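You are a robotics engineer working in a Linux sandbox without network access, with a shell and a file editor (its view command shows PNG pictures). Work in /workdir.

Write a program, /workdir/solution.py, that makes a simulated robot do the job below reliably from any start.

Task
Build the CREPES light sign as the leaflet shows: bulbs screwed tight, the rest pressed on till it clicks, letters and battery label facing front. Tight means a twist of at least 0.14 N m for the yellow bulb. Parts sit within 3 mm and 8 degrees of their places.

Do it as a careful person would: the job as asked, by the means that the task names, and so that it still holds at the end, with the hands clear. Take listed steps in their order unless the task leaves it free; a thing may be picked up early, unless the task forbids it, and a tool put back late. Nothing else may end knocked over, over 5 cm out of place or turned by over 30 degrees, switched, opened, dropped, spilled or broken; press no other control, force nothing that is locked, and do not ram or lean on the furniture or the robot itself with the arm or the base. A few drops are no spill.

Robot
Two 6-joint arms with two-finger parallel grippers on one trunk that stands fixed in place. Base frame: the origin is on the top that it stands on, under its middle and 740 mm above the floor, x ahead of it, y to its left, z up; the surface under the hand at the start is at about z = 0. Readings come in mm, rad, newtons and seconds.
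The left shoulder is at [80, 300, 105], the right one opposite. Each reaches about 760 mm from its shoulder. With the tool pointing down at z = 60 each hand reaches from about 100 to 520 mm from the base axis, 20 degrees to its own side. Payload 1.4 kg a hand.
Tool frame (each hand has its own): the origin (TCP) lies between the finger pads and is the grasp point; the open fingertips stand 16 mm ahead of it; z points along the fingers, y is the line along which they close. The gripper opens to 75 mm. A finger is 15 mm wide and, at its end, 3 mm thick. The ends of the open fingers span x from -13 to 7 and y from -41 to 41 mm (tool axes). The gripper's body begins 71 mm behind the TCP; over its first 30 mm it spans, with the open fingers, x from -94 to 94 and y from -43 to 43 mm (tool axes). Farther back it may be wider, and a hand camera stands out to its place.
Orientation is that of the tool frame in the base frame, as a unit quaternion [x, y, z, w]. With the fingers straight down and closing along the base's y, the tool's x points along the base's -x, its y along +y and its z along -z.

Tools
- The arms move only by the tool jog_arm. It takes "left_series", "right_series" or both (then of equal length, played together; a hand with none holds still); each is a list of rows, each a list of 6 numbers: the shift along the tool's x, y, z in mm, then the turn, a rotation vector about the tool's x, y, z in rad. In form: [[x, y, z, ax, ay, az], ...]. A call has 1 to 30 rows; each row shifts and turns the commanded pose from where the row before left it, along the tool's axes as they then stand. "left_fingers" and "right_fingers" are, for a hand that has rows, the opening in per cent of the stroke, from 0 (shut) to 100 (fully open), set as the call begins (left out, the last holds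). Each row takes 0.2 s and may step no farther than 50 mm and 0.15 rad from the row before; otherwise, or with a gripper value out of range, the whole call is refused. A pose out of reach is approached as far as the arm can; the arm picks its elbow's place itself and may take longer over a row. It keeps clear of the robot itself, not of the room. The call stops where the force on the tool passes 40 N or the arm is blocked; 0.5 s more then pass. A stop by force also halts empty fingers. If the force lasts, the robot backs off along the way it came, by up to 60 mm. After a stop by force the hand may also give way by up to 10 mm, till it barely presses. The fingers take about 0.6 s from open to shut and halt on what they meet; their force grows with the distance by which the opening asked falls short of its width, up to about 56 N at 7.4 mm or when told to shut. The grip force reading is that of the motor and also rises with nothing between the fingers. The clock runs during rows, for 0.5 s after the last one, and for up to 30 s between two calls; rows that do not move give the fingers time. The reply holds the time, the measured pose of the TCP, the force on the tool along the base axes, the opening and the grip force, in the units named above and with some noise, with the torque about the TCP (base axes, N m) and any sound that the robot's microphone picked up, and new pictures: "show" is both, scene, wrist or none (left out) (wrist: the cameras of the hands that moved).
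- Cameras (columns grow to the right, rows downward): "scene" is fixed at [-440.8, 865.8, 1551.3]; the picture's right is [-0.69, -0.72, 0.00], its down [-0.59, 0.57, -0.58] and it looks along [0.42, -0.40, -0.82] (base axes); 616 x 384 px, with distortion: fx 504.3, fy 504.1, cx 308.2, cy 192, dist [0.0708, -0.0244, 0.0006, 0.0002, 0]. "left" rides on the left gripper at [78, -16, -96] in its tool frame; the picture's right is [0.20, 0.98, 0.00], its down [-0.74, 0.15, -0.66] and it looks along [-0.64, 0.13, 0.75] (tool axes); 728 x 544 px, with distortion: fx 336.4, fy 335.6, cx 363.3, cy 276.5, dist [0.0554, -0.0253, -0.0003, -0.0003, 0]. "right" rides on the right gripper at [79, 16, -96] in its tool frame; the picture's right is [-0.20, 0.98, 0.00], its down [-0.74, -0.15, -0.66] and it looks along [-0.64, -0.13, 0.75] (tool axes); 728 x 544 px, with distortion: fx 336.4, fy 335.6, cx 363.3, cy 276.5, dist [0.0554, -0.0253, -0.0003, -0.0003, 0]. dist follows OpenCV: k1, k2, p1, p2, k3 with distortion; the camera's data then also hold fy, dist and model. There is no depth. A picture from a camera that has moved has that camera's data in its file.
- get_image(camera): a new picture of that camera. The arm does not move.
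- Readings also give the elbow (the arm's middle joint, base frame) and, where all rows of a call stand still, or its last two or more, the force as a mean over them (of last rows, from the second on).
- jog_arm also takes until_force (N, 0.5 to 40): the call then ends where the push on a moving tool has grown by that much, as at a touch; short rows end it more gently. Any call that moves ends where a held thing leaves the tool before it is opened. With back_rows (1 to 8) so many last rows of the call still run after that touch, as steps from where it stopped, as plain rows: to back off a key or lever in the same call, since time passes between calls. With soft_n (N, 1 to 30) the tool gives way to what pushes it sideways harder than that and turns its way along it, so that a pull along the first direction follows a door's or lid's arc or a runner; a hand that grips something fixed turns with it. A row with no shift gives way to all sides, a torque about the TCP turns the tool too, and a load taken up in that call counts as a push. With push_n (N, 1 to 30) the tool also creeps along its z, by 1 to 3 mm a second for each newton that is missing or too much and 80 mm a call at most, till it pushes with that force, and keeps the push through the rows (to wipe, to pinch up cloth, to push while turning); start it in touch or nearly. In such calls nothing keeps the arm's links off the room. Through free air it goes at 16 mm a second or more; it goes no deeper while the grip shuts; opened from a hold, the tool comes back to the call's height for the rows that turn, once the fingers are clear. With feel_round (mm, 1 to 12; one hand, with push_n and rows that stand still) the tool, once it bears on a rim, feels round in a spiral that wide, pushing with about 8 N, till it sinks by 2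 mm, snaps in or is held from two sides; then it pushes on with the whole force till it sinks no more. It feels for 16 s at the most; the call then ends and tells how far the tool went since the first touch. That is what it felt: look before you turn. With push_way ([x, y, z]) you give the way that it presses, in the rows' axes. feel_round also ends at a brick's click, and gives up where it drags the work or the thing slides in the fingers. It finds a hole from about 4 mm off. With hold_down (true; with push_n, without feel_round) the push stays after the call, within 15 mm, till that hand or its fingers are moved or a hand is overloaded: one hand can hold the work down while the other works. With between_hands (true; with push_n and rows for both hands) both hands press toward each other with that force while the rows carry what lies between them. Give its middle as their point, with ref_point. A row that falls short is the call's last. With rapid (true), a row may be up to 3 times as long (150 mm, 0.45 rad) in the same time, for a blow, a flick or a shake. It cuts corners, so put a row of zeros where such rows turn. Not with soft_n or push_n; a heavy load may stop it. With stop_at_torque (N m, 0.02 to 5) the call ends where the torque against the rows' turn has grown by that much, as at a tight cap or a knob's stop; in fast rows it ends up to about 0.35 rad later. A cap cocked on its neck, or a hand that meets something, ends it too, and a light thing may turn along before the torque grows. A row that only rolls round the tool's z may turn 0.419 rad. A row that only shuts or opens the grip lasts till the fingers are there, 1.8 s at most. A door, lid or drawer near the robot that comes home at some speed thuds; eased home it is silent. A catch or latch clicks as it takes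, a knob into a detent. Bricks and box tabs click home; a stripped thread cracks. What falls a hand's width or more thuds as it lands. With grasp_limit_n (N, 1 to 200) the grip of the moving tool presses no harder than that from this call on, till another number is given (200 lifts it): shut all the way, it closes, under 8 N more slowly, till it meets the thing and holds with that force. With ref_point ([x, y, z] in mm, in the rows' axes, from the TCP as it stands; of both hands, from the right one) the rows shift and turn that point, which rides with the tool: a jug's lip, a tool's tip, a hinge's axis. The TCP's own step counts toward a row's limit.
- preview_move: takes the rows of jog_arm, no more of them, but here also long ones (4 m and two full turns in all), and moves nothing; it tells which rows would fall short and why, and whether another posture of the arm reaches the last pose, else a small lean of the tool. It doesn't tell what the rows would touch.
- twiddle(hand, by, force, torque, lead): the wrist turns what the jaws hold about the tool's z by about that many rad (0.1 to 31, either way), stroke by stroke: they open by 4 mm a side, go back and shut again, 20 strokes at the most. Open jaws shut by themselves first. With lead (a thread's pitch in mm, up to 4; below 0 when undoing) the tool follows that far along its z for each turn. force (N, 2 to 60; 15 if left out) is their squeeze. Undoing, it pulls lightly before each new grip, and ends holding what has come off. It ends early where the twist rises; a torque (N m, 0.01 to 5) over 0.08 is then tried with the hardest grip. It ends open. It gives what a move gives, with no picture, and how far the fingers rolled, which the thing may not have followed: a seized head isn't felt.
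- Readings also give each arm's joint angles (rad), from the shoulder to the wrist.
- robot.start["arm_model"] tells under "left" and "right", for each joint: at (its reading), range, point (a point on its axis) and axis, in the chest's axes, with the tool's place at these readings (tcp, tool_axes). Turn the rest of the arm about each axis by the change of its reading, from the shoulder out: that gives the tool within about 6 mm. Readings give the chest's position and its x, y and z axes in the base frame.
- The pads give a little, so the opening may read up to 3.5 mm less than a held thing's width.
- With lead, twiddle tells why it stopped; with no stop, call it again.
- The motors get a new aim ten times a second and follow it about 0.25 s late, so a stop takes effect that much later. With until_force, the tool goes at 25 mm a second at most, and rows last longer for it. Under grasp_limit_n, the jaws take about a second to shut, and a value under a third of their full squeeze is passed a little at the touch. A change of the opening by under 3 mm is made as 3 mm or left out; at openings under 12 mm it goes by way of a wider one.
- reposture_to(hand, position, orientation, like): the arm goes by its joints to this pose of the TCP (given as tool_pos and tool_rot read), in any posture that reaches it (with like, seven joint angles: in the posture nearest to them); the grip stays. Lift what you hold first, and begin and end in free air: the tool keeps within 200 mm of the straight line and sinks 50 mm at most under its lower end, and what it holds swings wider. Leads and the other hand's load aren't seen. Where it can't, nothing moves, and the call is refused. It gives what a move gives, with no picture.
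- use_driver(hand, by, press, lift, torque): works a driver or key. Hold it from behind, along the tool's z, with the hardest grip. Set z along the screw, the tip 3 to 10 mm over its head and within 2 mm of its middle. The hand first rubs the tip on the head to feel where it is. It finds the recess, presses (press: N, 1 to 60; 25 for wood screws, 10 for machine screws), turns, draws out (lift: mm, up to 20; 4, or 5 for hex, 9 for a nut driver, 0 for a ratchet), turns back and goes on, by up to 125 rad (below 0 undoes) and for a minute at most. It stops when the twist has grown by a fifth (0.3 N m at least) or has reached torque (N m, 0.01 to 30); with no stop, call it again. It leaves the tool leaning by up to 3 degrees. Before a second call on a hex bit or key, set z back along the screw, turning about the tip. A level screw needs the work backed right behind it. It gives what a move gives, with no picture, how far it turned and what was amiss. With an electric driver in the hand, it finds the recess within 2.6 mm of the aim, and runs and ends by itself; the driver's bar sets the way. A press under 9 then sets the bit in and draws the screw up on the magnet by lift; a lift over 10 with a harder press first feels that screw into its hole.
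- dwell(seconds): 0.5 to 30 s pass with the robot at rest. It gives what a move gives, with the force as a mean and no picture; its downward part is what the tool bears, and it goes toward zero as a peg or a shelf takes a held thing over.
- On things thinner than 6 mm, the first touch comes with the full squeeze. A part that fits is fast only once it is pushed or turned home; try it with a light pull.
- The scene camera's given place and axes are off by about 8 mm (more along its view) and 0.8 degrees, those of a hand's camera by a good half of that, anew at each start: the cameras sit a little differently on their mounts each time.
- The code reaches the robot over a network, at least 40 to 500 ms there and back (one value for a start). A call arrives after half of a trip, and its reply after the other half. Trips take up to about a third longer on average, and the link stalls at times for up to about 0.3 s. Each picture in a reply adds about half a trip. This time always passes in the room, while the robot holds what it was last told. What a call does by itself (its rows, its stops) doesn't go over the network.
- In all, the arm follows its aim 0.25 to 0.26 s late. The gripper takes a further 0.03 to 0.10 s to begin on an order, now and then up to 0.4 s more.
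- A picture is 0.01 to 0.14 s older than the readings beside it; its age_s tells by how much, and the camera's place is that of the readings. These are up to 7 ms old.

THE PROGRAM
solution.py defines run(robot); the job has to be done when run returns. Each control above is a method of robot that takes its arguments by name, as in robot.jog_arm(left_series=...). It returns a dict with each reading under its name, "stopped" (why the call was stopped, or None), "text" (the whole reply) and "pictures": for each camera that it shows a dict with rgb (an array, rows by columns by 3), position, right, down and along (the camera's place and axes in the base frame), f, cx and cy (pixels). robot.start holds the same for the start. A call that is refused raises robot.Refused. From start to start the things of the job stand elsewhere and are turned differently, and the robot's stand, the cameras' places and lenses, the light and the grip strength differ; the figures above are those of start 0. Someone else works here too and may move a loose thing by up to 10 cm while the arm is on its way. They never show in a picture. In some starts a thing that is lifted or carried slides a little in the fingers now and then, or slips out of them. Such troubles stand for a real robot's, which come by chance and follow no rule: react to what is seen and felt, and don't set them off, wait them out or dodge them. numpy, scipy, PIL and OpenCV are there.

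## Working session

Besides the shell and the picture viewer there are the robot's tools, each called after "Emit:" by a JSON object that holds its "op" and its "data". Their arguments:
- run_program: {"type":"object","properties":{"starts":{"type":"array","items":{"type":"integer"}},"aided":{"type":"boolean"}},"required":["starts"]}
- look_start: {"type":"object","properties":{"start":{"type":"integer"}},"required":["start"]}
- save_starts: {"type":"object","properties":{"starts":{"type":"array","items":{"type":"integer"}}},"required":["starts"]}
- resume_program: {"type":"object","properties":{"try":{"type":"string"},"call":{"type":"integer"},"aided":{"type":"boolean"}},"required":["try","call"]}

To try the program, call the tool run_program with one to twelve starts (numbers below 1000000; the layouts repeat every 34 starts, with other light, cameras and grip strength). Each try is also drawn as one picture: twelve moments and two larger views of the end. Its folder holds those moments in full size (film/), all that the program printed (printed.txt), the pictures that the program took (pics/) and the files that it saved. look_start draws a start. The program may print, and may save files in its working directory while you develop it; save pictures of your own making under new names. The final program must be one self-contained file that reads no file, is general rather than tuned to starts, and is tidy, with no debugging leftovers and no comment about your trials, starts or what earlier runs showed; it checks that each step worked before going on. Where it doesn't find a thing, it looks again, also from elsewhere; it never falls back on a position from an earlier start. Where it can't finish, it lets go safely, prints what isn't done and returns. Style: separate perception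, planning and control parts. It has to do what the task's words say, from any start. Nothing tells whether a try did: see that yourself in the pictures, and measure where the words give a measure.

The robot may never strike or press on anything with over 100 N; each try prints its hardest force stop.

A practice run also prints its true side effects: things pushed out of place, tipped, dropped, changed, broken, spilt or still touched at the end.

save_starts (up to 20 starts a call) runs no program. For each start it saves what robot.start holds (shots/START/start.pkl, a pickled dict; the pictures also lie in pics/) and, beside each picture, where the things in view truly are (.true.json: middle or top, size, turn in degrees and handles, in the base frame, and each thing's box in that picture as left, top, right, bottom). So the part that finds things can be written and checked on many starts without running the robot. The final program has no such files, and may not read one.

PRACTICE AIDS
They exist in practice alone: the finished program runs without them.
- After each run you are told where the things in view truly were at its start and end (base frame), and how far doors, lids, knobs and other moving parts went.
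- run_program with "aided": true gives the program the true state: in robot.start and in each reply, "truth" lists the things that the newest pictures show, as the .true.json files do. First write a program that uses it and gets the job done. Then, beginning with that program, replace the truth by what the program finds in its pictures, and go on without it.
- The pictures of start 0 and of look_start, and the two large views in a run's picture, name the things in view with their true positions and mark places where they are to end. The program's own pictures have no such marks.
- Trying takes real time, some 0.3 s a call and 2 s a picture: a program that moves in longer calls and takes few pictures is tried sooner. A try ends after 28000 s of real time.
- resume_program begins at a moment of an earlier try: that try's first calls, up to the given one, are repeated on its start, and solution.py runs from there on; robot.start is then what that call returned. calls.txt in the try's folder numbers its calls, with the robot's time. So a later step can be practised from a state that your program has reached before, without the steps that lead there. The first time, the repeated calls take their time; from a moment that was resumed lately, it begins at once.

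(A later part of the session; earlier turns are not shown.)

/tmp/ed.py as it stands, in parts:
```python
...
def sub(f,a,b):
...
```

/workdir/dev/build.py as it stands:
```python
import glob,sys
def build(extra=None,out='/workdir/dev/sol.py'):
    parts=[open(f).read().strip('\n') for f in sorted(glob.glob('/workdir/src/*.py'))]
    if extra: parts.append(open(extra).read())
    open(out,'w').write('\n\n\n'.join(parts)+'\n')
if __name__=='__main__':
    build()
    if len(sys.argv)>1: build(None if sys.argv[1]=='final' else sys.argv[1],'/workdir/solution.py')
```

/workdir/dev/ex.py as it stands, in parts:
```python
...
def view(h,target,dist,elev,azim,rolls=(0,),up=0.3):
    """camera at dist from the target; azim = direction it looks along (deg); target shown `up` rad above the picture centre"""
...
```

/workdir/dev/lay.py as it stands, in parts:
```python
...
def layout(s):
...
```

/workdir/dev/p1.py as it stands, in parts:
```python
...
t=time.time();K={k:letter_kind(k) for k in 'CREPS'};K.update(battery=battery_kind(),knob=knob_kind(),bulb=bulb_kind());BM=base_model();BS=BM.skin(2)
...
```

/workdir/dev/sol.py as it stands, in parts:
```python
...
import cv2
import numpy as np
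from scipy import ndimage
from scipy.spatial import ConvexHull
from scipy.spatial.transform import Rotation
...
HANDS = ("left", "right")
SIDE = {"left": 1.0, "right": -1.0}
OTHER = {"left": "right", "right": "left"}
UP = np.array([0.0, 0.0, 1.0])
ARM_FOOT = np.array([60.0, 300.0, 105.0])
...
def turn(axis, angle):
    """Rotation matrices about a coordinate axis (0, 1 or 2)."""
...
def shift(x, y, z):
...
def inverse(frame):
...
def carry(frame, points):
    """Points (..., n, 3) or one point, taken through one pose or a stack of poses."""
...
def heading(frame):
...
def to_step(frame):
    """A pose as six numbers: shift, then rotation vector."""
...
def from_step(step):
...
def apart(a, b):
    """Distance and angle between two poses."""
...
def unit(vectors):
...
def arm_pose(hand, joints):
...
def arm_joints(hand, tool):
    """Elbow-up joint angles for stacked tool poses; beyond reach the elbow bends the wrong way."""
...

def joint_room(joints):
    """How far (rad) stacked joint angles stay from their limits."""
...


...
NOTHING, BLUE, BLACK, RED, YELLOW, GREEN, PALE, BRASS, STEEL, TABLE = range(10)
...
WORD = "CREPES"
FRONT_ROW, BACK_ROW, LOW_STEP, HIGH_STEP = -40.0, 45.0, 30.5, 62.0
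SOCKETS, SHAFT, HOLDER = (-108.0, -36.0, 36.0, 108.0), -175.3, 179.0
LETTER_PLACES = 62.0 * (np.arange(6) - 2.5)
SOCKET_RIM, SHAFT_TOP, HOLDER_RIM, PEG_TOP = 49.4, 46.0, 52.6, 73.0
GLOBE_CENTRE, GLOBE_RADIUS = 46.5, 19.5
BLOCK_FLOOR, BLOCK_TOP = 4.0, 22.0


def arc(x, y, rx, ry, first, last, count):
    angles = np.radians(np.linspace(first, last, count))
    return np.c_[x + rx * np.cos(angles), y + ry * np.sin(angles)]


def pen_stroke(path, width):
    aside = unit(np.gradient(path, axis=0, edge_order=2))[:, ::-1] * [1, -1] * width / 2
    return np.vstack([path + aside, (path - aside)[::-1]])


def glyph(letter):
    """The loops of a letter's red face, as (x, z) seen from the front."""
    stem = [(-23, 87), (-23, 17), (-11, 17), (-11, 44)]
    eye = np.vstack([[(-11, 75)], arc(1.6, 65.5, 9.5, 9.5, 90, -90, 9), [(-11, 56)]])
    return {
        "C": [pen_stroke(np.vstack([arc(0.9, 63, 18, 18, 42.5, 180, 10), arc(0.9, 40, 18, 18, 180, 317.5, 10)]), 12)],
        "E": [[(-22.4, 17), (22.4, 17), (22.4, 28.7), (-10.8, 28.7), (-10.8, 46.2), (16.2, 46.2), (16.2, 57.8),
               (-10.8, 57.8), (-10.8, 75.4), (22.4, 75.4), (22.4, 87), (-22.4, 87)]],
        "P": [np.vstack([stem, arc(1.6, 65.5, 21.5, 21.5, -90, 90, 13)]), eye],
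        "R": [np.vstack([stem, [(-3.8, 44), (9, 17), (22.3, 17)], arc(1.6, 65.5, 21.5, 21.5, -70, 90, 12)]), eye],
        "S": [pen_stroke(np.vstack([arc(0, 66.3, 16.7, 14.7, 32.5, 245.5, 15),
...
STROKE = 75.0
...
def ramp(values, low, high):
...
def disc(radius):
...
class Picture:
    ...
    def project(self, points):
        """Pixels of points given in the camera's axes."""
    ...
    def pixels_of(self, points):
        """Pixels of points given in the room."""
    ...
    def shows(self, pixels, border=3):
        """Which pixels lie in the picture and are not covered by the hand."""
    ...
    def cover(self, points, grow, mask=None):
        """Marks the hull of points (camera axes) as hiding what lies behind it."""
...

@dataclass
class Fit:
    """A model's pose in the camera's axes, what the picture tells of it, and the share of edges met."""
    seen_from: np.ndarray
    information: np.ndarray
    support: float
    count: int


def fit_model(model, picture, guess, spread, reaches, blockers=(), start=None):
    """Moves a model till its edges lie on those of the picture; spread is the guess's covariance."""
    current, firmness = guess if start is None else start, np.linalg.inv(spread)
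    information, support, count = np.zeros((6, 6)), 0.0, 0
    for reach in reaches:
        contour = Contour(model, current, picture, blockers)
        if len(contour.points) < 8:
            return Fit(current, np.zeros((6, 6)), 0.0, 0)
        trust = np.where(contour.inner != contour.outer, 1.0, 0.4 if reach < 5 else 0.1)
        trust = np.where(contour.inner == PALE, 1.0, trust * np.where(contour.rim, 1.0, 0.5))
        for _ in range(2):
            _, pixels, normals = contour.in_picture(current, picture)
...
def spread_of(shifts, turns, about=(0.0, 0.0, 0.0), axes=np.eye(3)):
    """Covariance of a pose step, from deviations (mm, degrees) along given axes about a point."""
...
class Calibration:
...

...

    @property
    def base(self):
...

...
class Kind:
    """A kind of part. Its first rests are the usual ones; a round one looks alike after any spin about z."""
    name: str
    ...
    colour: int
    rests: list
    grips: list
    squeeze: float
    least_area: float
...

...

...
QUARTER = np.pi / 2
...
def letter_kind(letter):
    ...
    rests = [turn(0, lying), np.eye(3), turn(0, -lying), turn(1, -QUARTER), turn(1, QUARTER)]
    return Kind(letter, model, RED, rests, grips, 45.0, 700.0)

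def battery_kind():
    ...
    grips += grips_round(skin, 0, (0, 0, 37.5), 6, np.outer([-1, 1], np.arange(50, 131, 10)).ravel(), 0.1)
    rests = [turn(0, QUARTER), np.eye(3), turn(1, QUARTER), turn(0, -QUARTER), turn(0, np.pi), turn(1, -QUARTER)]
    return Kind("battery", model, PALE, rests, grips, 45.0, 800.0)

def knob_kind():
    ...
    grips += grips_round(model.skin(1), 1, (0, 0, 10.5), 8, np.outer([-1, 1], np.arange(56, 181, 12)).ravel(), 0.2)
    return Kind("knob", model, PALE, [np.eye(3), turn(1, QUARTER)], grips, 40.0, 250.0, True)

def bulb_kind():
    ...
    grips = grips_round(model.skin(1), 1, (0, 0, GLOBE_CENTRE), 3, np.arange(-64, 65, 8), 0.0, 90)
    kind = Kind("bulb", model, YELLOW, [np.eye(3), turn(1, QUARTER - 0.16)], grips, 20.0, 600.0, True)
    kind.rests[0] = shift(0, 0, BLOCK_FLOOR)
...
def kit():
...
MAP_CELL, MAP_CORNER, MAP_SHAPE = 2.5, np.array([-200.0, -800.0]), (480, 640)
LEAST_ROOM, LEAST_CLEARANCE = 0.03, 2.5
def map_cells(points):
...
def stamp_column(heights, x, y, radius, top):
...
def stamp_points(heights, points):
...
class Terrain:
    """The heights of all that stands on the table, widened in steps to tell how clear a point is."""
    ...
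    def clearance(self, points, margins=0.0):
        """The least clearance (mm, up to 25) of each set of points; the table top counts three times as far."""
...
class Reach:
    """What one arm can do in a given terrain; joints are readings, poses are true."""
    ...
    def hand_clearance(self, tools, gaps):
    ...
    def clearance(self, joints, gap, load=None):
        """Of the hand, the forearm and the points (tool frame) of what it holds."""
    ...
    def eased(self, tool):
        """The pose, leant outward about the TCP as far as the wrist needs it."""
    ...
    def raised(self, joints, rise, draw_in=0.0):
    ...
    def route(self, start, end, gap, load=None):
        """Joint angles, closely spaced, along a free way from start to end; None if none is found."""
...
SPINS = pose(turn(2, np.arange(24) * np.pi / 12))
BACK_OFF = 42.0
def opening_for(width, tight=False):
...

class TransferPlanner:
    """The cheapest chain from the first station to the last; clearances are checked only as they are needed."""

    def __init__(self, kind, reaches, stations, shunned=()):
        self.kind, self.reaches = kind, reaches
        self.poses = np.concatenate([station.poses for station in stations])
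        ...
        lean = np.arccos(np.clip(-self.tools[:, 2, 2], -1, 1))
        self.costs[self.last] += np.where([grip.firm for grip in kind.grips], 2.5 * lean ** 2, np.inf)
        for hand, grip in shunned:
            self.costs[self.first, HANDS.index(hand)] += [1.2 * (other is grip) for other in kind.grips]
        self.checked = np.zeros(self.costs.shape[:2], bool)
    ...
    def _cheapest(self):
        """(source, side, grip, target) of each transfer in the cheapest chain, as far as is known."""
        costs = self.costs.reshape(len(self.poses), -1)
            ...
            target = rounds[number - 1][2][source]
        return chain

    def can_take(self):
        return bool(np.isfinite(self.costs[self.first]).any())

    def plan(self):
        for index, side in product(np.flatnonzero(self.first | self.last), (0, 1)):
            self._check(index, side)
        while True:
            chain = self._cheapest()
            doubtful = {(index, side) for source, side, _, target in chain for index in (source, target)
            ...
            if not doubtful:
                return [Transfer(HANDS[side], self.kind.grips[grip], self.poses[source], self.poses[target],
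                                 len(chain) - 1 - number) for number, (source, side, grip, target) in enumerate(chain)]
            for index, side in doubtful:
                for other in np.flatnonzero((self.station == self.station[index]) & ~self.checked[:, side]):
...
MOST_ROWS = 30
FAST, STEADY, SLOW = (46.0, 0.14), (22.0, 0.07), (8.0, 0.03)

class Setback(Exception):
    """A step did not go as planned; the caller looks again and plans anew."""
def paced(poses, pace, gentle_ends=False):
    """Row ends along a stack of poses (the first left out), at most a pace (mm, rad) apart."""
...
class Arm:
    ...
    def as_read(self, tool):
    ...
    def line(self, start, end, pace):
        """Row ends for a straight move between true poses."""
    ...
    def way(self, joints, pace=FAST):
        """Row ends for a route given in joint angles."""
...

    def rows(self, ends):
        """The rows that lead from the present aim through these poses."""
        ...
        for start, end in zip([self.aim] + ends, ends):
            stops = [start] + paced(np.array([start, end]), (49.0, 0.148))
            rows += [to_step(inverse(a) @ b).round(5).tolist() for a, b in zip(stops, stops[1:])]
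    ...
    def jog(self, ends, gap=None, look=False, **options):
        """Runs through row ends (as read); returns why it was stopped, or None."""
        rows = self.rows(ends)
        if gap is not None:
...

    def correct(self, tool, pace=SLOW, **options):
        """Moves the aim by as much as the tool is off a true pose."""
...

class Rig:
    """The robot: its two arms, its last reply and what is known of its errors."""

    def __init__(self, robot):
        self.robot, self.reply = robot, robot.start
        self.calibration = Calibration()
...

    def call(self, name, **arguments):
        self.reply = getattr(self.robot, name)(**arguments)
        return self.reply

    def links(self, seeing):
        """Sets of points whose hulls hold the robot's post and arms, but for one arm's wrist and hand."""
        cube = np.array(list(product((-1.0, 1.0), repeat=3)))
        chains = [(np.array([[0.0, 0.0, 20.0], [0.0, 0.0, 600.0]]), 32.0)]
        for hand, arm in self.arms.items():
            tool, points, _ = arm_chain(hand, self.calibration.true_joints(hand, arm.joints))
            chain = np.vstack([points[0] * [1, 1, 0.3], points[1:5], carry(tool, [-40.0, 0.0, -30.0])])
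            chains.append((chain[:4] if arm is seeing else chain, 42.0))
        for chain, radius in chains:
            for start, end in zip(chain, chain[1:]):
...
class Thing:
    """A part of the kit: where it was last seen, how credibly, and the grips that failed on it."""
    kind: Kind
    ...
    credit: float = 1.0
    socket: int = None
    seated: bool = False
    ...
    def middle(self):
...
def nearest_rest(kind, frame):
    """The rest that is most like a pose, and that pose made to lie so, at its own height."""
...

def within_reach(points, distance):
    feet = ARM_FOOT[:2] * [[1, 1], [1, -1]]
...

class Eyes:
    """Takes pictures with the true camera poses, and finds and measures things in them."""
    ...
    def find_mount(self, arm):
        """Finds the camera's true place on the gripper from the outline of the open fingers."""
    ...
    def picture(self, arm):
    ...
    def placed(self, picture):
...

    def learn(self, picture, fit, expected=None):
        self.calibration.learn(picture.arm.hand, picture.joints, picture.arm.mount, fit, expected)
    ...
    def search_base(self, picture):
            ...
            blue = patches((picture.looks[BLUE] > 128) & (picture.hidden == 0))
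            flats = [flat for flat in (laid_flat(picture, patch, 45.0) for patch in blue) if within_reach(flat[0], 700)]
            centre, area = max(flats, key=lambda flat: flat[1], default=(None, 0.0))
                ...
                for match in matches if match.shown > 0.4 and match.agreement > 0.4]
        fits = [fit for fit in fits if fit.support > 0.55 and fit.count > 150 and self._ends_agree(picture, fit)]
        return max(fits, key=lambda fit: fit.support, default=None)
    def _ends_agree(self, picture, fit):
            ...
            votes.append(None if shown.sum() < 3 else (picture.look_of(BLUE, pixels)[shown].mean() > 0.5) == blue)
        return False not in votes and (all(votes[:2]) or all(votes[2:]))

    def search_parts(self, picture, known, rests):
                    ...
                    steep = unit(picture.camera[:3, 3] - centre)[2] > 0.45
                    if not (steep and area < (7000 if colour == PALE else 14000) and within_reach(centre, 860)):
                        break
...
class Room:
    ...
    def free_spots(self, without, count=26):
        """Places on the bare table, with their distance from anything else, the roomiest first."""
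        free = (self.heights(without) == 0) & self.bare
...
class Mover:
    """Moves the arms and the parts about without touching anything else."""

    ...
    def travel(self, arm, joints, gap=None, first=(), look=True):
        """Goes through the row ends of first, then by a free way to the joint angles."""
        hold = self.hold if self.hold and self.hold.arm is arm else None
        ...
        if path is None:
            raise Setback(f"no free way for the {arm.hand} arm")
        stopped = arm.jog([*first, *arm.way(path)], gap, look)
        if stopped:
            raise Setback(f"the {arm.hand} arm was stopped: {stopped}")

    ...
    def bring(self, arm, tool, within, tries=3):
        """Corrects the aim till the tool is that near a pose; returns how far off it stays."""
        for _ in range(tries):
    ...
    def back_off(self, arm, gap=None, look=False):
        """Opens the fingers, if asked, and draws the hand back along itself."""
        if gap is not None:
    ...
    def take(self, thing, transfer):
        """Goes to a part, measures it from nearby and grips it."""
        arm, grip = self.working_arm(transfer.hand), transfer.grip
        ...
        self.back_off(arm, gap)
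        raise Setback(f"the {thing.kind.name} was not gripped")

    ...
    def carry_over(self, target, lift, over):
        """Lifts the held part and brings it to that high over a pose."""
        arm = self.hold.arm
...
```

```bash
cd /workdir; ls runs/007_start0 | head -20; grep -h -i -n "twiddle\|twist\|snap\|crack" runs/007_start0/printed.txt runs/008_start3/printed.txt | cut -c1-330 | head -12; cat dev/p1.py; python3 - <<'E'
import sys;sys.path.insert(0,'dev')
from u import *
from lay import layout
P=np.array([t['centre'][:2] for s in range(34) for t in layout(s) if any(k in t['name'] for k in('letter','knob','battery','yellow'))])
d=np.linalg.norm(P[:,None]-[[60,300],[60,-300]],axis=2).min(1)
print(P.min(0),P.max(0),np.percentile(d,[0,5,50,90,99,100]),np.linalg.norm(P,axis=1).max())
L=pickle.load(open('runs/007_start0/log.pkl','rb'))
for n,kw,o in L:
    if n=='twiddle' or 'snap' in o['text']: print(n,{k:v for k,v in kw.items() if 'series' not in k},[k for k in o if not k.startswith(('left','right','chest'))],o['text'][-420:])
E
```

```text
calls.txt
film
film.png
log.pkl
pics
printed.txt
solution.py
26:twiddle item [  2.78    4.948  10.726   0.971  -0.691 -10.236] F [0.6, -1.2, -0.7] gap 0.6 t 80.9
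52:twiddle item [ -0.78    4.558   3.836   6.459   3.407 -50.562] F [0.6, 1.0, -0.2] gap 58.0 t 129.9
58:twiddle item [ -0.413  -0.29  -11.597  -0.308   3.577 -15.262] F [-0.4, -0.9, -0.6] gap 58.2 t 190.9
63:   [39 224s] fingers rolled: 3.264 | strokes: 4 | stopped: the twist at the wrist rose to the torque asked for
64:twiddle item [ -1.644   0.717 -11.652  -1.871   6.384   7.734] F [1.0, 1.9, -0.5] gap 57.3 t 224.0
65:the twist at the wrist rose to the torque asked for
from u import *
from lay import layout
t=time.time();K={k:letter_kind(k) for k in 'CREPS'};K.update(battery=battery_kind(),knob=knob_kind(),bulb=bulb_kind());BM=base_model();BS=BM.skin(2)
SH={h:HandShape(h) for h in HANDS}
def truth_things(L):
    out=[]
    for t in L:
        n=t['name'];c=t['centre'];y=np.radians(t['yaw'])
        if 'letter' in n: k=K[n[7].upper()]
        elif 'battery' in n: k=K['battery']
        elif 'knob' in n: k=K['knob']
        elif 'yellow' in n: out.append([K['bulb'],shift(c[0],c[1],4)]);continue
        else: continue
        out.append([k,on_table(c[0],c[1],y)@k.rests[0]])
    return out
def static(L):
    H=np.zeros(MAP_SHAPE,np.int16);stamp_column(H,0,0,48,600)
    for s in(-1,1): stamp_column(H,60,300*s,65,150)
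    for t in L:
        c=t['centre'];T=on_table(c[0],c[1],np.radians(t['yaw']));sz=np.array(t['size'])
        if 'sign base' in t['name']: B=T;stamp_points(H,carry(T,BS))
        elif any(w in t['name'] for w in('leaflet','jar','sugar','bulb block')):
            g=np.mgrid[-.5:.5:300j,-.5:.5:150j].reshape(2,-1).T;z=np.ones(len(g))
            if 'leaflet' in t['name']: z=np.clip((g[:,1]+.5)*1.8,0.02,1)
            stamp_points(H,carry(T,np.c_[g,z]*sz))
    return H,B
def spots(H,n=26):
    D=ndimage.distance_transform_edt(H==0)*MAP_CELL
    P=np.mgrid[120:640:20,-580:581:20].reshape(2,-1).T.astype(float);d=D[map_cells(P)];out=[]
    r=np.min([np.linalg.norm(P-[60,s*300],axis=1) for s in(-1,1)],0);sc=np.where((d>48)&(r>170)&(r<570),np.minimum(d,130),-1.)
    while len(out)<n and sc.max()>0:
        k=sc.argmax();out.append((P[k],d[k]));sc[np.linalg.norm(P-P[k],axis=1)<70]=-1
    return out
def plan(kind,T,goal,H,lift,extra=None):
    C=Calibration();ter=Terrain(H);R={h:Reach(SH[h],C,ter) for h in HANDS}
    st=[Station(T@SPINS if kind.round else T[None],25 if kind.name=='bulb' else 12)]
    if extra is None:
      for p,d in spots(H):
        for rest in kind.rests[:1 if kind.round else 2]+(kind.rests[3:5] if kind.name=='battery' else []):
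            if d>62 or rest[2,2]**2>.9: st.append(Station(shift(*p,0)@SPINS@rest,12,0.002*max(0,110-d)))
    else: st+=[Station(e@SPINS,25) for e in extra]
    st.append(Station(goal@SPINS if kind.round else goal[None],lift))
    P=TransferPlanner(kind,R,st);ch=P.plan()
    if not ch: return 'X'+('' if P.can_take() else 't')+('' if np.isfinite(P.costs[P.last]).any() else 'g')
    return ''.join(c.hand[0] for c in ch)+'%d'%round(np.degrees(np.arccos(-ch[-1].grip.tool[2,2].clip(-1,1))))
if __name__=='__main__':
  print(time.time()-t,{k:len(v.grips) for k,v in K.items()},len(SH['left'].points))
  for s in map(int,sys.argv[1:]) if sys.argv[1:] else range(34):
    L=layout(s);H0,B=static(L);th=truth_things(L);res=[];t=time.time()
    socks=sorted([B@shift(x,-40,40) for x in SOCKETS],key=lambda T:-np.linalg.norm(T[:2,3]-[60,-300]))
    goals=[('bulb',g,20) for g in socks]+[('knob',B@shift(SHAFT,-40,33.5),20),('battery',B@shift(HOLDER,-40,31),28)]+[(k,B@shift(x,45,62),18) for k,x in zip(WORD,LETTER_PLACES)]
    done=set()
    for n,(name,g,lift) in enumerate(goals):
        c=[i for i,x in enumerate(th) if x[0].name==name and i not in done]
        if not c: res.append('?');continue
        i=min(c,key=lambda i:th[i][1][0,3]);done.add(i)
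        H=H0.copy()
        for j,(k,T) in enumerate(th):
            if j!=i: stamp_points(H,carry(T,k.skin))
        res.append(name[0]+':'+plan(th[i][0],th[i][1],g,H,lift,socks[n+1:] if name=='bulb' else None));th[i][1]=g
    print(s,*res,'%.0fs'%(time.time()-t),flush=True)
[  88. -603.] [803. 609.] [119.57 187.32 389.03 541.55 632.21 745.11] 878.3763430329849
twiddle {'hand': 'right', 'by': 3.0, 'force': 15, 'torque': 0.2, 'lead': 3.0} ['stopped', 'text', 'time', 'fingers rolled', 'strokes', 'truth', 'pictures'] ht_wrist_force: [0.6, -1.2, -0.7]
right_mean force: [0.02, -0.2, -0.12]
right_torque: [-0.02, 0.02, -0.03]
right_finger_gap: 0.6
right_finger_force: 0.0
right_joint angles: [1.166, 0.171, 0.0, 1.74, 1.292, 1.656, -0.363]
right_elbow: [86.0, -240.0, 364.9]
chest position: [0.0, 0.0, 104.8]
chest axes: [[1.0, 0.0, 0.0], [0.0, 1.0, 0.0], [0.0, 0.0, 1.0]]
fingers rolled: 2.269
strokes: 2
stopped: the grip shut on nothing
twiddle {'hand': 'right', 'by': 3.0, 'force': 15, 'torque': 0.2, 'lead': 3.0} ['stopped', 'text', 'time', 'fingers rolled', 'strokes', 'truth', 'pictures'] ot: [-0.399, 0.914, -0.068, 0.01]
right_wrist_force: [0.6, 1.0, -0.2]
right_mean force: [0.67, 0.91, -0.55]
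right_torque: [0.01, 0.0, 0.04]
right_finger_gap: 58.0
right_finger_force: 0.1
right_joint angles: [1.21, 0.436, 0.0, 1.415, 1.372, 1.681, 0.391]
right_elbow: [107.0, -177.0, 344.1]
chest position: [0.0, 0.0, 104.8]
chest axes: [[1.0, 0.0, 0.0], [0.0, 1.0, 0.0], [0.0, 0.0, 1.0]]
fingers rolled: 3.002
strokes: 3
twiddle {'hand': 'right', 'by': 12.0, 'force': 15, 'torque': 0.2, 'lead': 3.0} ['stopped', 'text', 'time', 'fingers rolled', 'strokes', 'truth', 'pictures'] 1, 0.747, -0.069, -0.016]
right_wrist_force: [-0.4, -0.9, -0.6]
right_mean force: [0.22, -0.76, -1.65]
right_torque: [-0.03, 0.01, 0.02]
right_finger_gap: 58.2
right_finger_force: 0.0
right_joint angles: [1.278, 0.473, 0.0, 1.447, 1.323, 1.672, -0.166]
right_elbow: [100.9, -165.9, 339.9]
chest position: [0.0, 0.0, 104.8]
chest axes: [[1.0, 0.0, 0.0], [0.0, 1.0, 0.0], [0.0, 0.0, 1.0]]
fingers rolled: 12.008
strokes: 5
twiddle {'hand': 'right', 'by': 12.0, 'force': 15, 'torque': 0.2, 'lead': 3.0} ['stopped', 'text', 'time', 'fingers rolled', 'strokes', 'truth', 'pictures'] , -0.5]
right_mean force: [0.31, 1.77, 0.15]
right_torque: [0.02, 0.0, -0.03]
right_finger_gap: 57.3
right_finger_force: 0.0
right_joint angles: [1.319, 0.436, 0.0, 1.534, 1.267, 1.676, -0.522]
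right_elbow: [93.1, -171.9, 344.1]
chest position: [0.0, 0.0, 104.8]
chest axes: [[1.0, 0.0, 0.0], [0.0, 1.0, 0.0], [0.0, 0.0, 1.0]]
fingers rolled: 3.264
strokes: 4
stopped: the twist at the wrist rose to the torque asked for
```

```bash
cd /workdir; cat dev/ed.py; grep -h "^sight\|^held\|^base [0-9]" runs/008_start*/printed.txt | awk '{print $1,$2,$3,($1=="sight"?$4:"")}' | sort | awk '{printf "%s; ",$0}' | cut -c1-2200; cd dev; python3 - <<'E'
from s1 import *
L=loadlog('008_start0')
def full(o): return {**o,'pictures':{h:withrgb(p) for h,p in o['pictures'].items()}}
class R: start=full(L[0][2])
rig=Rig(R);eyes=Eyes(rig,K);a=rig.arms['left'];eyes.find_mount(a);p=eyes.picture(a)
print()
for d in np.arange(-.8,.6,.1): print('%.1f'%d,''.join('.#'[int(not p.shows(p.project(np.array([x,d,1.]))))] for x in np.arange(-1.1,1.11,.1)))
print([ (k,o[k]) for n,kw,o in loadlog('008_start5')+loadlog('008_start3')+loadlog('008_start1')+loadlog('008_start10') for k in o if not k.startswith(('left','right','chest','text','time','truth','pic','arm')) and o[k]][:8])
E
```

```text
import os; os.chdir('/workdir')
def sub(f,a,b):
    f=[x for x in os.listdir('src') if x.startswith(f)][0] if not f.startswith('dev') else '../'+f
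    f='src/'+f;s=open(f).read(); assert s.count(a)>=1,(f,a); open(f,'w').write(s.replace(a,b,1))
def between(f,a,b,new):
    f='src/'+[x for x in os.listdir('src') if x.startswith(f)][0];s=open(f).read();i=s.index(a);j=s.index(b,i) if b else len(s);open(f,'w').write(s[:i]+new+s[j:])
base 0.6 271 ; base 0.65 382 ; base 0.66 345 ; base 0.79 561 ; base 0.79 602 ; base 0.79 607 ; base 0.8 619 ; base 0.87 596 ; base 0.89 608 ; base 0.89 631 ; base 0.89 641 ; base 0.91 645 ; base 0.92 639 ; base 0.93 630 ; held 0.25 28 ; held 0.25 30 ; held 0.29 31 ; held 0.42 45 ; held 0.47 34 ; held 0.49 38 ; held 0.57 45 ; held 0.58 188 ; held 0.58 47 ; held 0.61 118 ; held 0.66 141 ; held 0.68 56 ; held 0.69 135 ; held 0.69 56 ; held 0.74 61 ; held 0.83 176 ; held 0.84 78 ; held 0.99 76 ; sight R 0.56 195; sight R 0.6 147; sight R 0.65 171; sight R 0.76 219; sight R 0.87 211; sight battery 0.83 66; sight battery 0.9 80; sight battery 0.93 89; sight battery 0.95 98; sight bulb 0.75 61; sight bulb 0.75 86; 

-0.8 #######################
-0.7 #.....................#
-0.6 #.....................#
-0.5 #.....................#
-0.4 #.....................#
-0.3 #.....................#
-0.2 #.......#.............#
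-0.1 #.......#.............#
-0.0 #.....###.....#.......#
0.1 #....###......##......#
0.2 #...####......###.....#
0.3 #..#####.....#####....#
0.4 #.######.....######...#
0.5 #######################
[('heard', 'snap'), ('the left tool went since the first touch', [0.5, 1.0, 0.1])]
```

```bash
cd /workdir; cat > src/67_views.py <<'E'
# ----------------------------------------------------------------------------------------------
# Planning: where to look from
# ----------------------------------------------------------------------------------------------

VIEW_LOW, VIEW_HIGH = np.array([-1.4, -0.35, 0.6, 0.4, 0.6, -1.95]), np.array([1.4, 1.1, 2.4, 1.48, 2.54, 1.95])


@dataclass
class Wish:
    """Points to be seen from about a distance, the way they face, how much each is still wanted, and views had."""
    points: np.ndarray
    distance: float
    facing: np.ndarray = field(default_factory=UP.copy)
    weights: np.ndarray = 1.0
    tried: list = field(default_factory=list)

    def quality(self, cameras):
        """How well (0 to 1) each camera would show each point in the part of its picture above the fingers."""
        seen = carry(inverse(cameras), self.points)
        across, down = np.moveaxis(seen[..., :2] / np.maximum(seen[..., 2:], 1.0), -1, 0)
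        framed = ramp(np.abs(across), 1.0, 0.85) * ramp(down, -0.76, -0.64) * ramp(down - 0.35 * np.abs(across), -0.1, -0.2)
        length = np.linalg.norm(seen, axis=-1)
        square_on = (cameras[:, None, :3, 3] - self.points) @ self.facing / length
        near = ramp(length / self.distance, 2.4, 1.0) * ramp(length / self.distance, 0.4, 0.75)
        return framed * near * ramp(square_on, 0.15 + 0.2 * self.facing[2], 0.85)


class ViewFinder:
    """A stock of poses of one hand in which its camera looks down on the table."""

    def __init__(self, hand, mount, random):
        joints = random.uniform(VIEW_LOW, VIEW_HIGH, (24000, 6))
        tools = arm_pose(hand, joints)
        gaze = (tools @ mount)[:, 2, :3] @ unit([0.0, -0.42, 1.0])
        usable = (gaze < -0.5) & (tools[:, 2, 3] > 70) & (SIDE[hand] * tools[:, 1, 3] > -130)
        self.hand, self.joints, self.tools, self.cameras = hand, joints[usable], tools[usable], tools[usable] @ mount

    def ranked(self, reach, now, wish):
        """(merit, hand, joint readings) of the best free views."""
        ends = np.stack([self.tools[:, :3, 3], self.cameras[:, :3, 3]], 1)
        options = np.flatnonzero(reach.terrain.clearance(ends) > 20.0)[:1500000 // len(wish.points)]
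        quality = wish.quality(self.cameras[options]) * wish.weights
        discount = 1 - 0.07 * np.abs(self.joints[options] - now).max(1)
        for hand, joints in wish.tried:
            if hand == self.hand:
                discount *= ramp(np.linalg.norm(self.joints[options] - joints, axis=1), 0.2, 1.2)
        best = np.argsort(-quality.sum(1) * discount)[:200]
        options, quality, discount = options[best], quality[best], discount[best]
        for share in (0.1, 0.2, 0.35):
            between = wish.points + share * (self.cameras[options, None, :3, 3] - wish.points)
            quality *= np.where(reach.terrain.heights[map_cells(between)][..., 0] < between[..., 2] + 10.0, 1.0, 0.6)
        joints = reach.joints(self.tools[options])
        merits = quality.sum(1) * discount * (joint_room(joints) > 0.02) * (reach.clearance(joints, STROKE) > 14.0)
        return [(merits[k], self.hand, joints[k]) for k in np.argsort(-merits)[:6] if merits[k] > 0]
E
cat > src/78_room.py <<'E'
# ----------------------------------------------------------------------------------------------
# Perception: what is known of the table
# ----------------------------------------------------------------------------------------------

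LEVELS, TALLEST, WALL = (0, 45, 70, 100, 135, 175, 220), 275, 900
ZONE_MARGIN = 120.0


class Room:
    """The parts, the sign's base, and a bound on the height of all else; places not seen count as taken."""

    def __init__(self, calibration, base):
        self.calibration, self.base, self.base_skin = calibration, base, base.skin(2)
        self.things, self.lost = [], []
        self.landmarks = [np.array([x, side * y]) for side in (-1, 1) for x, y in ((-60, 360), (260, 420), (420, 300))]
        self.fixtures = np.zeros(MAP_SHAPE, np.int16)
        stamp_column(self.fixtures, 0, 0, 48, WALL)
        for side in (-1, 1):
            stamp_column(self.fixtures, ARM_FOOT[0], side * ARM_FOOT[1], 62, 150)
        self.forget_space()

    def forget_space(self):
        self.ceiling = np.full(np.divide(MAP_SHAPE, 2).astype(int), TALLEST, np.int16)

    def carve(self, picture, empty):
        """Lowers the bound wherever the picture looks through empty space; empty marks those pixels."""
        for level in LEVELS:
            cells = np.argwhere(self.ceiling > level)
            points = np.c_[MAP_CORNER + 2 * MAP_CELL * (cells + 0.5), np.full(len(cells), level)]
            pixels = picture.pixels_of(points)
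            through = picture.shows(pixels) & (unit(picture.camera[:3, 3] - points)[:, 2] > 0.38)
            through[through] = empty[tuple(pixels[through, ::-1].round().astype(int).T)] > 0
            self.ceiling[tuple(cells[through].T)] = level

    def lacks(self, kind):
        return KIT_COUNTS[kind.name] - sum(thing.kind is kind for thing in self.things)

    def loose(self, kind):
        return [thing for thing in self.things if thing.kind is kind and not thing.seated]

    def enter(self, thing):
        self.things.append(thing)
        self.landmarks.append(thing.middle[:2])
        self.lost = [other for other in self.lost if self.lacks(other.kind)]
        if thing.kind.name == "bulb" and thing.upright:
            stamp_column(self.fixtures, *thing.middle[:2], 54, BLOCK_TOP + 1)

    def lose(self, thing):
        """Strikes a part off; bulbs that stand in one block go astray together."""
        in_block = [other for other in self.loose(thing.kind) if thing.kind.name == "bulb" and other.socket is None
                    and abs(other.pose[2, 3] - BLOCK_FLOOR) < 8]
        for other in in_block if thing in in_block else [thing]:
            self.things.remove(other)
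            self.lost.append(other)

    def rename(self, thing, kind):
        """A letter has turned out to be another one; the least credible of that kind takes over its name."""
        namesakes = self.loose(kind)
        if not self.lacks(kind):
            if not namesakes:
                return
            min(namesakes, key=lambda other: other.credit).kind = thing.kind
        thing.kind, thing.credit = kind, 2.0

    def zone(self, margin):
        """The part of the room round the robot and the kit; walls may stand beyond it."""
        places = list(self.landmarks)
        if self.calibration.sightings:
            places += list(carry(self.calibration.base, self.base.corners)[:, :2])
        hull = cv2.convexHull(np.int32(map_cells(np.array(places))[::-1]).T.copy())
        zone = cv2.fillConvexPoly(np.zeros(MAP_SHAPE, np.uint8), hull, 1)
        return cv2.polylines(zone, [hull], True, 1, int(2 * margin / MAP_CELL)) > 0

    def heights(self, without=None):
        others = cv2.morphologyEx(self.ceiling * (self.ceiling > LEVELS[1]), cv2.MORPH_OPEN, disc(1))
        others = cv2.dilate(others.repeat(2, 0).repeat(2, 1), disc(4))
        heights = np.where(self.zone(ZONE_MARGIN), np.maximum(others, self.fixtures), np.int16(WALL))
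        if self.calibration.sightings:
            stamp_points(heights, carry(self.calibration.base, self.base_skin))
        for thing in self.things:
            if thing is not without:
                stamp_points(heights, carry(thing.pose, thing.kind.skin))
        for thing in self.lost:
            stamp_column(heights, *thing.middle[:2], 140, 90 if thing.upright else 40)
        return heights

    def free_spots(self, without, count=26):
        """Places on the bare table, with their distance from anything else, the roomiest first."""
        bare = cv2.morphologyEx(np.uint8(self.ceiling == 0), cv2.MORPH_CLOSE, disc(2)).repeat(2, 0).repeat(2, 1)
        free = (self.heights(without) == 0) & (bare > 0)
        places = np.mgrid[120:640:20, -580:581:20].reshape(2, -1).T.astype(float)
        width = ndimage.distance_transform_edt(free)[map_cells(places)] * MAP_CELL
        radius = foot_distance(places)
        merit = np.where((width > 48) & (radius > 170) & (radius < 570), np.minimum(width, 130), -1.0)
        merit *= self.zone(30.0)[map_cells(places)]
        spots = []
        while len(spots) < count and merit.max() > 0:
            best = merit.argmax()
            spots.append((places[best], width[best]))
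            merit[np.linalg.norm(places - places[best], axis=1) < 70] = -1.0
        return spots
E
cat > src/80_moves.py <<'E'
# ----------------------------------------------------------------------------------------------
# Control: taking, carrying and putting down
# ----------------------------------------------------------------------------------------------

PARKED = np.array([-0.5, -0.35, 1.2, 1.45, np.pi / 2, 0.0])


class NoWay(Setback):
    """No free way was found, and nothing has moved."""


@dataclass
class Hold:
    """A part in a hand: its pose in the tool frame as it was gripped, and as it was last seen."""
    arm: Arm
    thing: Thing
    grip: Grip
    gripped: np.ndarray
    in_tool: np.ndarray

    @property
    def pose(self):
        return self.arm.tool @ self.in_tool

    def tool_for(self, frame):
        return frame @ inverse(self.in_tool)


class Mover:
    """Moves the arms and the parts about without touching anything else."""

    def __init__(self, rig, eyes, room):
        self.rig, self.eyes, self.room = rig, eyes, room
        self.hold = None

    def reach(self, arm, without=None):
        heights = self.room.heights(without)
        stamp_column(heights, ARM_FOOT[0], -SIDE[arm.hand] * ARM_FOOT[1], 90, WALL)
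        return Reach(arm.shape, self.rig.calibration, Terrain(heights))

    def reaches(self, without):
        return {hand: self.reach(arm, without) for hand, arm in self.rig.arms.items()}

    def move(self, arm, ends, gap=None, look=False, **options):
        """Runs through row ends that should meet nothing, and makes sure that a held part is still there."""
        stopped = arm.jog(ends + ends[-1:] * look, gap, look, **options)
        self.check_hold()
        if stopped:
            raise Setback(f"the {arm.hand} arm was stopped: {stopped}")

    def check_hold(self):
        hold = self.hold
        if hold and hold.arm.gap < 0.45 * hold.grip.width:
            hold.thing.pose, hold.thing.dropped, self.hold = hold.pose, True, None
            self.room.lose(hold.thing)
            raise Setback(f"the {hold.thing.kind.name} slipped out of the fingers")

    def travel(self, arm, joints, gap=None, first=(), look=True):
        """Goes through the row ends of first, then by a free way to the joint angles."""
        hold = self.hold if self.hold and self.hold.arm is arm else None
        start = arm_joints(arm.hand, first[-1]) if len(first) else arm.joints
        load = carry(hold.in_tool, hold.thing.kind.shell) if hold else None
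        path = self.reach(arm, hold and hold.thing).route(start, joints, max(arm.gap, gap or 0.0), load)
        if path is None:
            raise NoWay(f"no free way for the {arm.hand} arm")
        self.move(arm, [*first, *arm.way(path)], gap, look)

    def rise(self, arm, height):
        """Raises the hand straight up, if it is lower than that."""
        reach, steps = self.reach(arm), np.arange(0.0, height - arm.tool[2, 3], 10.0)
        if len(steps) > 1:
            arm.jog(arm.way(np.array([reach.raised(arm.joints, step) for step in steps])))

    def park(self, arm):
        if np.abs(arm.joints - PARKED)[:5].max() > 0.1:
            self.travel(arm, np.append(PARKED[:5], np.clip(arm.joints[5], -1.0, 1.0)), look=False)

    def working_arm(self, hand):
        self.park(self.rig.arms[OTHER[hand]])
        return self.rig.arms[hand]

    def bring(self, arm, tool, within, tries=2):
        """Corrects the aim till the tool is that near a pose; returns how far off it stays."""
        for _ in range(tries):
            distance, angle = apart(arm.tool, tool)
            if distance < within and angle < within / 80 or distance > 9.0:
                break
            arm.correct(tool)
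        return apart(arm.tool, tool)[0]

    def back_off(self, arm, gap=None, look=False):
        """Opens the fingers, if asked, and draws the hand back along itself."""
        if gap is not None:
            arm.grip(gap)
        here = arm.tool
        ends = arm.line(here, self.reach(arm).eased(here @ shift(0, 0, -BACK_OFF)), STEADY)
        arm.jog(ends + ends[-1:] * look, look=look)

    def come_near(self, hand, thing, source, tool, gap):
        """Goes to just behind a tool pose at a part and measures the part; returns the arm and both poses anew."""
        arm = self.working_arm(hand)
        reach = self.reach(arm, thing)
        self.travel(arm, reach.joints(reach.eased(tool @ shift(0, 0, -BACK_OFF))), gap)
        found = self.sight(arm, thing, source)
        corrected = found @ inverse(source) @ tool
        distance, angle = apart(tool, corrected)
        if distance > 16 or angle > 0.25 or reach.room(corrected) < -0.01 or reach.hand_clearance(corrected, gap) < 0.0:
            raise Setback(f"the {thing.kind.name} does not lie as was thought")
        return arm, found, corrected

    def sight(self, arm, thing, source):
        """Measures a resting part from nearby and makes sure what it is."""
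        picture, kind = self.eyes.picture(arm), thing.kind
        others = [(other.kind.model, other.pose) for other in self.room.things if other is not thing]
        fit, found = self.eyes.find_nearby(picture, kind, source, others)
        if kind.colour == RED and fit.count > 20:
            self.room.rename(thing, self.eyes.likeliest_letter(picture, kind, found))
            if thing.kind is not kind:
                raise Setback(f"the {kind.name} has turned out to be the {thing.kind.name}")
        if fit.support < 0.45 or fit.count < 20:
            self.room.lose(thing)
            raise Setback(f"the {kind.name} is not where it was")
        if abs(source[2, 3] - nearest_rest(kind, source)[0][2, 3]) < 8:
            found[2, 3] = nearest_rest(kind, source)[0][2, 3]
            self.eyes.learn(picture, fit, found)
        thing.pose = nearest_rest(kind, picture.camera @ fit.seen_from)[1]
        return thing.pose

    def take(self, thing, transfer):
        """Goes to a part, measures it from nearby and grips it."""
        grip, gap = transfer.grip, opening_for(transfer.grip.width)
        thing.shunned.append((transfer.hand, grip))
        arm, source, tool = self.come_near(transfer.hand, thing, transfer.source, transfer.source @ grip.tool, gap)
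        over = self.reach(arm).eased(tool @ shift(0, 0, -0.75 * BACK_OFF))
        stopped = arm.jog(arm.line(arm.tool, over, SLOW) + arm.line(over, tool, (12.0, 0.04)))
        if not stopped and self.bring(arm, tool, 1.8) < 5.0:
            arm.grip(0.0, grasp_limit_n=thing.kind.squeeze)
            if abs(arm.gap - grip.width + 1.0) < 5.0:
                astray = to_step(inverse(arm.tool) @ tool) * ([1, 0, 1, 1, 1, 1] if thing.kind.name == "bulb" else
                                                               [1, 0, 1, 0, 1, 0])
                in_tool = from_step(astray) @ inverse(grip.tool)
                self.hold, thing.socket = Hold(arm, thing, grip, in_tool, in_tool), None
                return
        self.back_off(arm, gap)
        raise Setback(f"the {thing.kind.name} was not gripped")

    def regard(self, picture):
        """Measures anew how the held part sits in the fingers, and whether it has slid."""
        hold = self.hold
        hold.in_tool, slid = self.eyes.find_held(picture, hold.thing.kind, hold.gripped)
        if slid:
            hold.gripped = hold.in_tool

    def carry_over(self, target, lift, over):
        """Lifts the held part and brings it to that high over a pose."""
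        arm = self.hold.arm
        here, reach = arm.tool, self.reach(arm, self.hold.thing)
        first = arm.line(here, shift(0, 0, lift) @ here, SLOW)
        first += arm.line(shift(0, 0, lift) @ here, reach.eased(shift(0, 0, lift + 15) @ here), STEADY)
        self.travel(arm, reach.joints(reach.eased(self.hold.tool_for(shift(0, 0, over) @ target))), first=first)

    def put_down(self, target):
        """Sets the held part, which hangs just over a place on the table, down there."""
        hold, arm = self.hold, self.hold.arm
        self.regard(self.eyes.picture(arm))
        tool, reach = hold.tool_for(shift(0, 0, -1.5) @ target), self.reach(arm, hold.thing)
        if reach.room(tool) < -0.03 or reach.hand_clearance(tool, opening_for(hold.grip.width)) < -6.0:
            raise NoWay(f"the {hold.thing.kind.name} has slid too far to be put down there")
        over = reach.eased(shift(0, 0, 10) @ tool)
        arm.jog(arm.line(arm.tool, over, SLOW) + arm.line(over, tool, (5.0, 0.03)))
        self.check_hold()
        self.let_go(shift(*(hold.pose - target)[:2, 3], 0) @ target, opening_for(hold.grip.width))

    def let_go(self, frame, gap, look=False):
        hold, self.hold = self.hold, None
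        hold.thing.pose, hold.thing.shunned = frame, []
        self.back_off(hold.arm, gap, look)

    def drag(self, thing, drag):
        """Presses the shut fingertips on a part and draws it along the table."""
        arm, source, tool = self.come_near(drag.hand, thing, thing.pose, drag.tool, 0.0)
        over, pressed = shift(0, 0, 12) @ tool, shift(0, 0, -8) @ tool
        end = shift(*drag.pull) @ pressed
        arm.jog(arm.line(arm.tool, over, SLOW) + arm.line(over, pressed, (6.0, 0.03)) + [arm.as_read(pressed)] * 2
                + arm.line(pressed, end, (10.0, 0.05)) + [arm.as_read(end)] * 2)
        arm.jog(arm.line(arm.tool, self.reach(arm).eased(shift(0, 0, 40) @ arm.tool), STEADY))
        thing.pose = shift(*0.8 * drag.pull) @ source
        self.room.lose(thing)
E
cat > src/81_scout.py <<'E'
# ----------------------------------------------------------------------------------------------
# Control: looking round
# ----------------------------------------------------------------------------------------------

LEAST_CREDIT = 0.22


def table_points(centre, radius, spacing):
    points = np.mgrid[70:830:spacing, -640:641:spacing, 15:16].reshape(3, -1).T.astype(float)
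    return points[(foot_distance(points) < 760) & (np.linalg.norm((points - centre)[:, :2], axis=1) < radius)]


class Scout:
    """Takes the cameras to where they can see the table, the base and the parts."""

    def __init__(self, mover, random):
        self.mover, self.rig, self.eyes, self.room = mover, mover.rig, mover.eyes, mover.room
        self.table = Wish(table_points(np.zeros(3), np.inf, 50), 420.0)
        for arm in self.rig.arms.values():
            self.eyes.find_mount(arm)
        self.finders = {hand: ViewFinder(hand, arm.mount, random) for hand, arm in self.rig.arms.items()}

    def look(self, wish, hands=HANDS):
        """A list with the picture from the best view that can be reached, or an empty one."""
        views = [view for hand in hands for view in
                 self.finders[hand].ranked(self.mover.reach(self.rig.arms[hand]), self.rig.arms[hand].joints, wish)]
        for _, hand, joints in sorted(views, key=lambda view: -view[0]):
            wish.tried.append((hand, joints))
            try:
                self.mover.travel(self.mover.working_arm(hand), joints, STROKE)
            except NoWay:
                continue
            if self.rig.arms[hand].mount_support < 0.7:
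                self.eyes.find_mount(self.rig.arms[hand])
            picture = self.eyes.picture(self.rig.arms[hand])
            shown = wish.quality(picture.camera[None])[0] * picture.shows(picture.pixels_of(wish.points))
            wish.weights = wish.weights * (1 - 0.8 * shown)
            return [picture]
        return []

    def survey(self):
        """Finds the base, calibrates both arms on it, and maps the parts and the obstacles."""
        pictures = []
        for arm in self.rig.arms.values():
            self.mover.rise(arm, TALLEST + 50)
        for hand in HANDS[:1] * 4 + HANDS[1:] * 4:
            pictures += self.look(self.table, [hand])
        for _ in range(8):
            self._sight_base(pictures)
            if self.rig.calibration.sightings:
                break
            pictures += self.look(self.table)
        else:
            raise Setback("the sign's base was not found")
        for hand in reversed(HANDS):
            pictures += self._calibrate(hand, 380.0, 2)
        self._map(pictures, {})
        for hand in HANDS:
            pictures += self._calibrate(hand, 230.0, max(self._sightings(hand) + 2, 4))
        self._map(pictures, self._study(pictures))

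    def _sightings(self, hand):
        return sum(sighting.hand == hand for sighting in self.rig.calibration.sightings)

    def _sight_base(self, pictures):
        for picture in sorted(pictures, key=lambda picture: -np.sum(picture.looks[BLUE] > 128)):
            fit = self.eyes.search_base(self.eyes.placed(picture))
            if fit:
                self.eyes.learn(picture, fit)

    def _calibrate(self, hand, distance, count):
        """Views the base till a hand has sighted it so many times."""
        places = np.array(list(product((-250, -195, -70, 70, 195, 250), (-40, 45), [45])), float)
        wish, pictures = Wish(carry(self.rig.calibration.base, places), distance), []
        while self._sightings(hand) < count and len(pictures) < 4:
            wish.weights = 1.0
            new = self.look(wish, [hand])
            if not new:
                break
            self._sight_base(new)
            pictures += new
        return pictures

    def _map(self, pictures, finds, afresh=True):
        if afresh:
            self.room.forget_space()
        for picture in pictures:
            if self._sightings(picture.arm.hand):
                self.room.carve(self.eyes.placed(picture), self.eyes.empty_space(picture, finds.get(picture, [])))

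    def _study(self, pictures, any_rest=False):
        """Enters the lacking parts that pictures agree on; returns what each picture showed of them."""
        rests = []
        for kind in filter(self.room.lacks, self.eyes.kinds.values()):
            lost = [thing for thing in self.room.lost if thing.kind is kind]
            usual = [nearest_rest(kind, thing.pose)[0] for thing in lost] or kind.rests[:1]
            anyhow = any_rest or any(thing.dropped for thing in lost)
            odds = [(rest, 1.0 if any(rest is other for other in usual) else 0.8 * anyhow) for rest in kind.rests]
            rests += [(kind, rest, likely) for rest, likely in odds if likely]
        groups, finds = [], {}
        for picture in pictures:
            for thing in self.eyes.search_parts(self.eyes.placed(picture), self.room.things, rests):
                group = [group for group in groups if group[0][1].kind.colour == thing.kind.colour
                         and np.linalg.norm(group[0][1].middle - thing.middle) < 35]
                groups += [] if group else [[]]
                (group or groups[-1:])[0].append((picture, thing))
        votes = [(sum(thing.credit for _, thing in group if thing.kind is kind), group, kind)
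                 for group in groups for kind in self.eyes.kinds.values()]
        for vote, group, kind in sorted(votes, key=lambda vote: -vote[0]):
            if vote > LEAST_CREDIT and group and self.room.lacks(kind):
                best = max((thing for _, thing in group if thing.kind is kind), key=lambda thing: thing.credit)
                best.pose[2, 3], best.credit = nearest_rest(kind, best.pose)[0][2, 3], vote
                self.room.enter(best)
                while group:
                    picture, thing = group.pop()
                    finds.setdefault(picture, []).append(thing)
        return finds

    def look_round(self, wish, any_rest=False):
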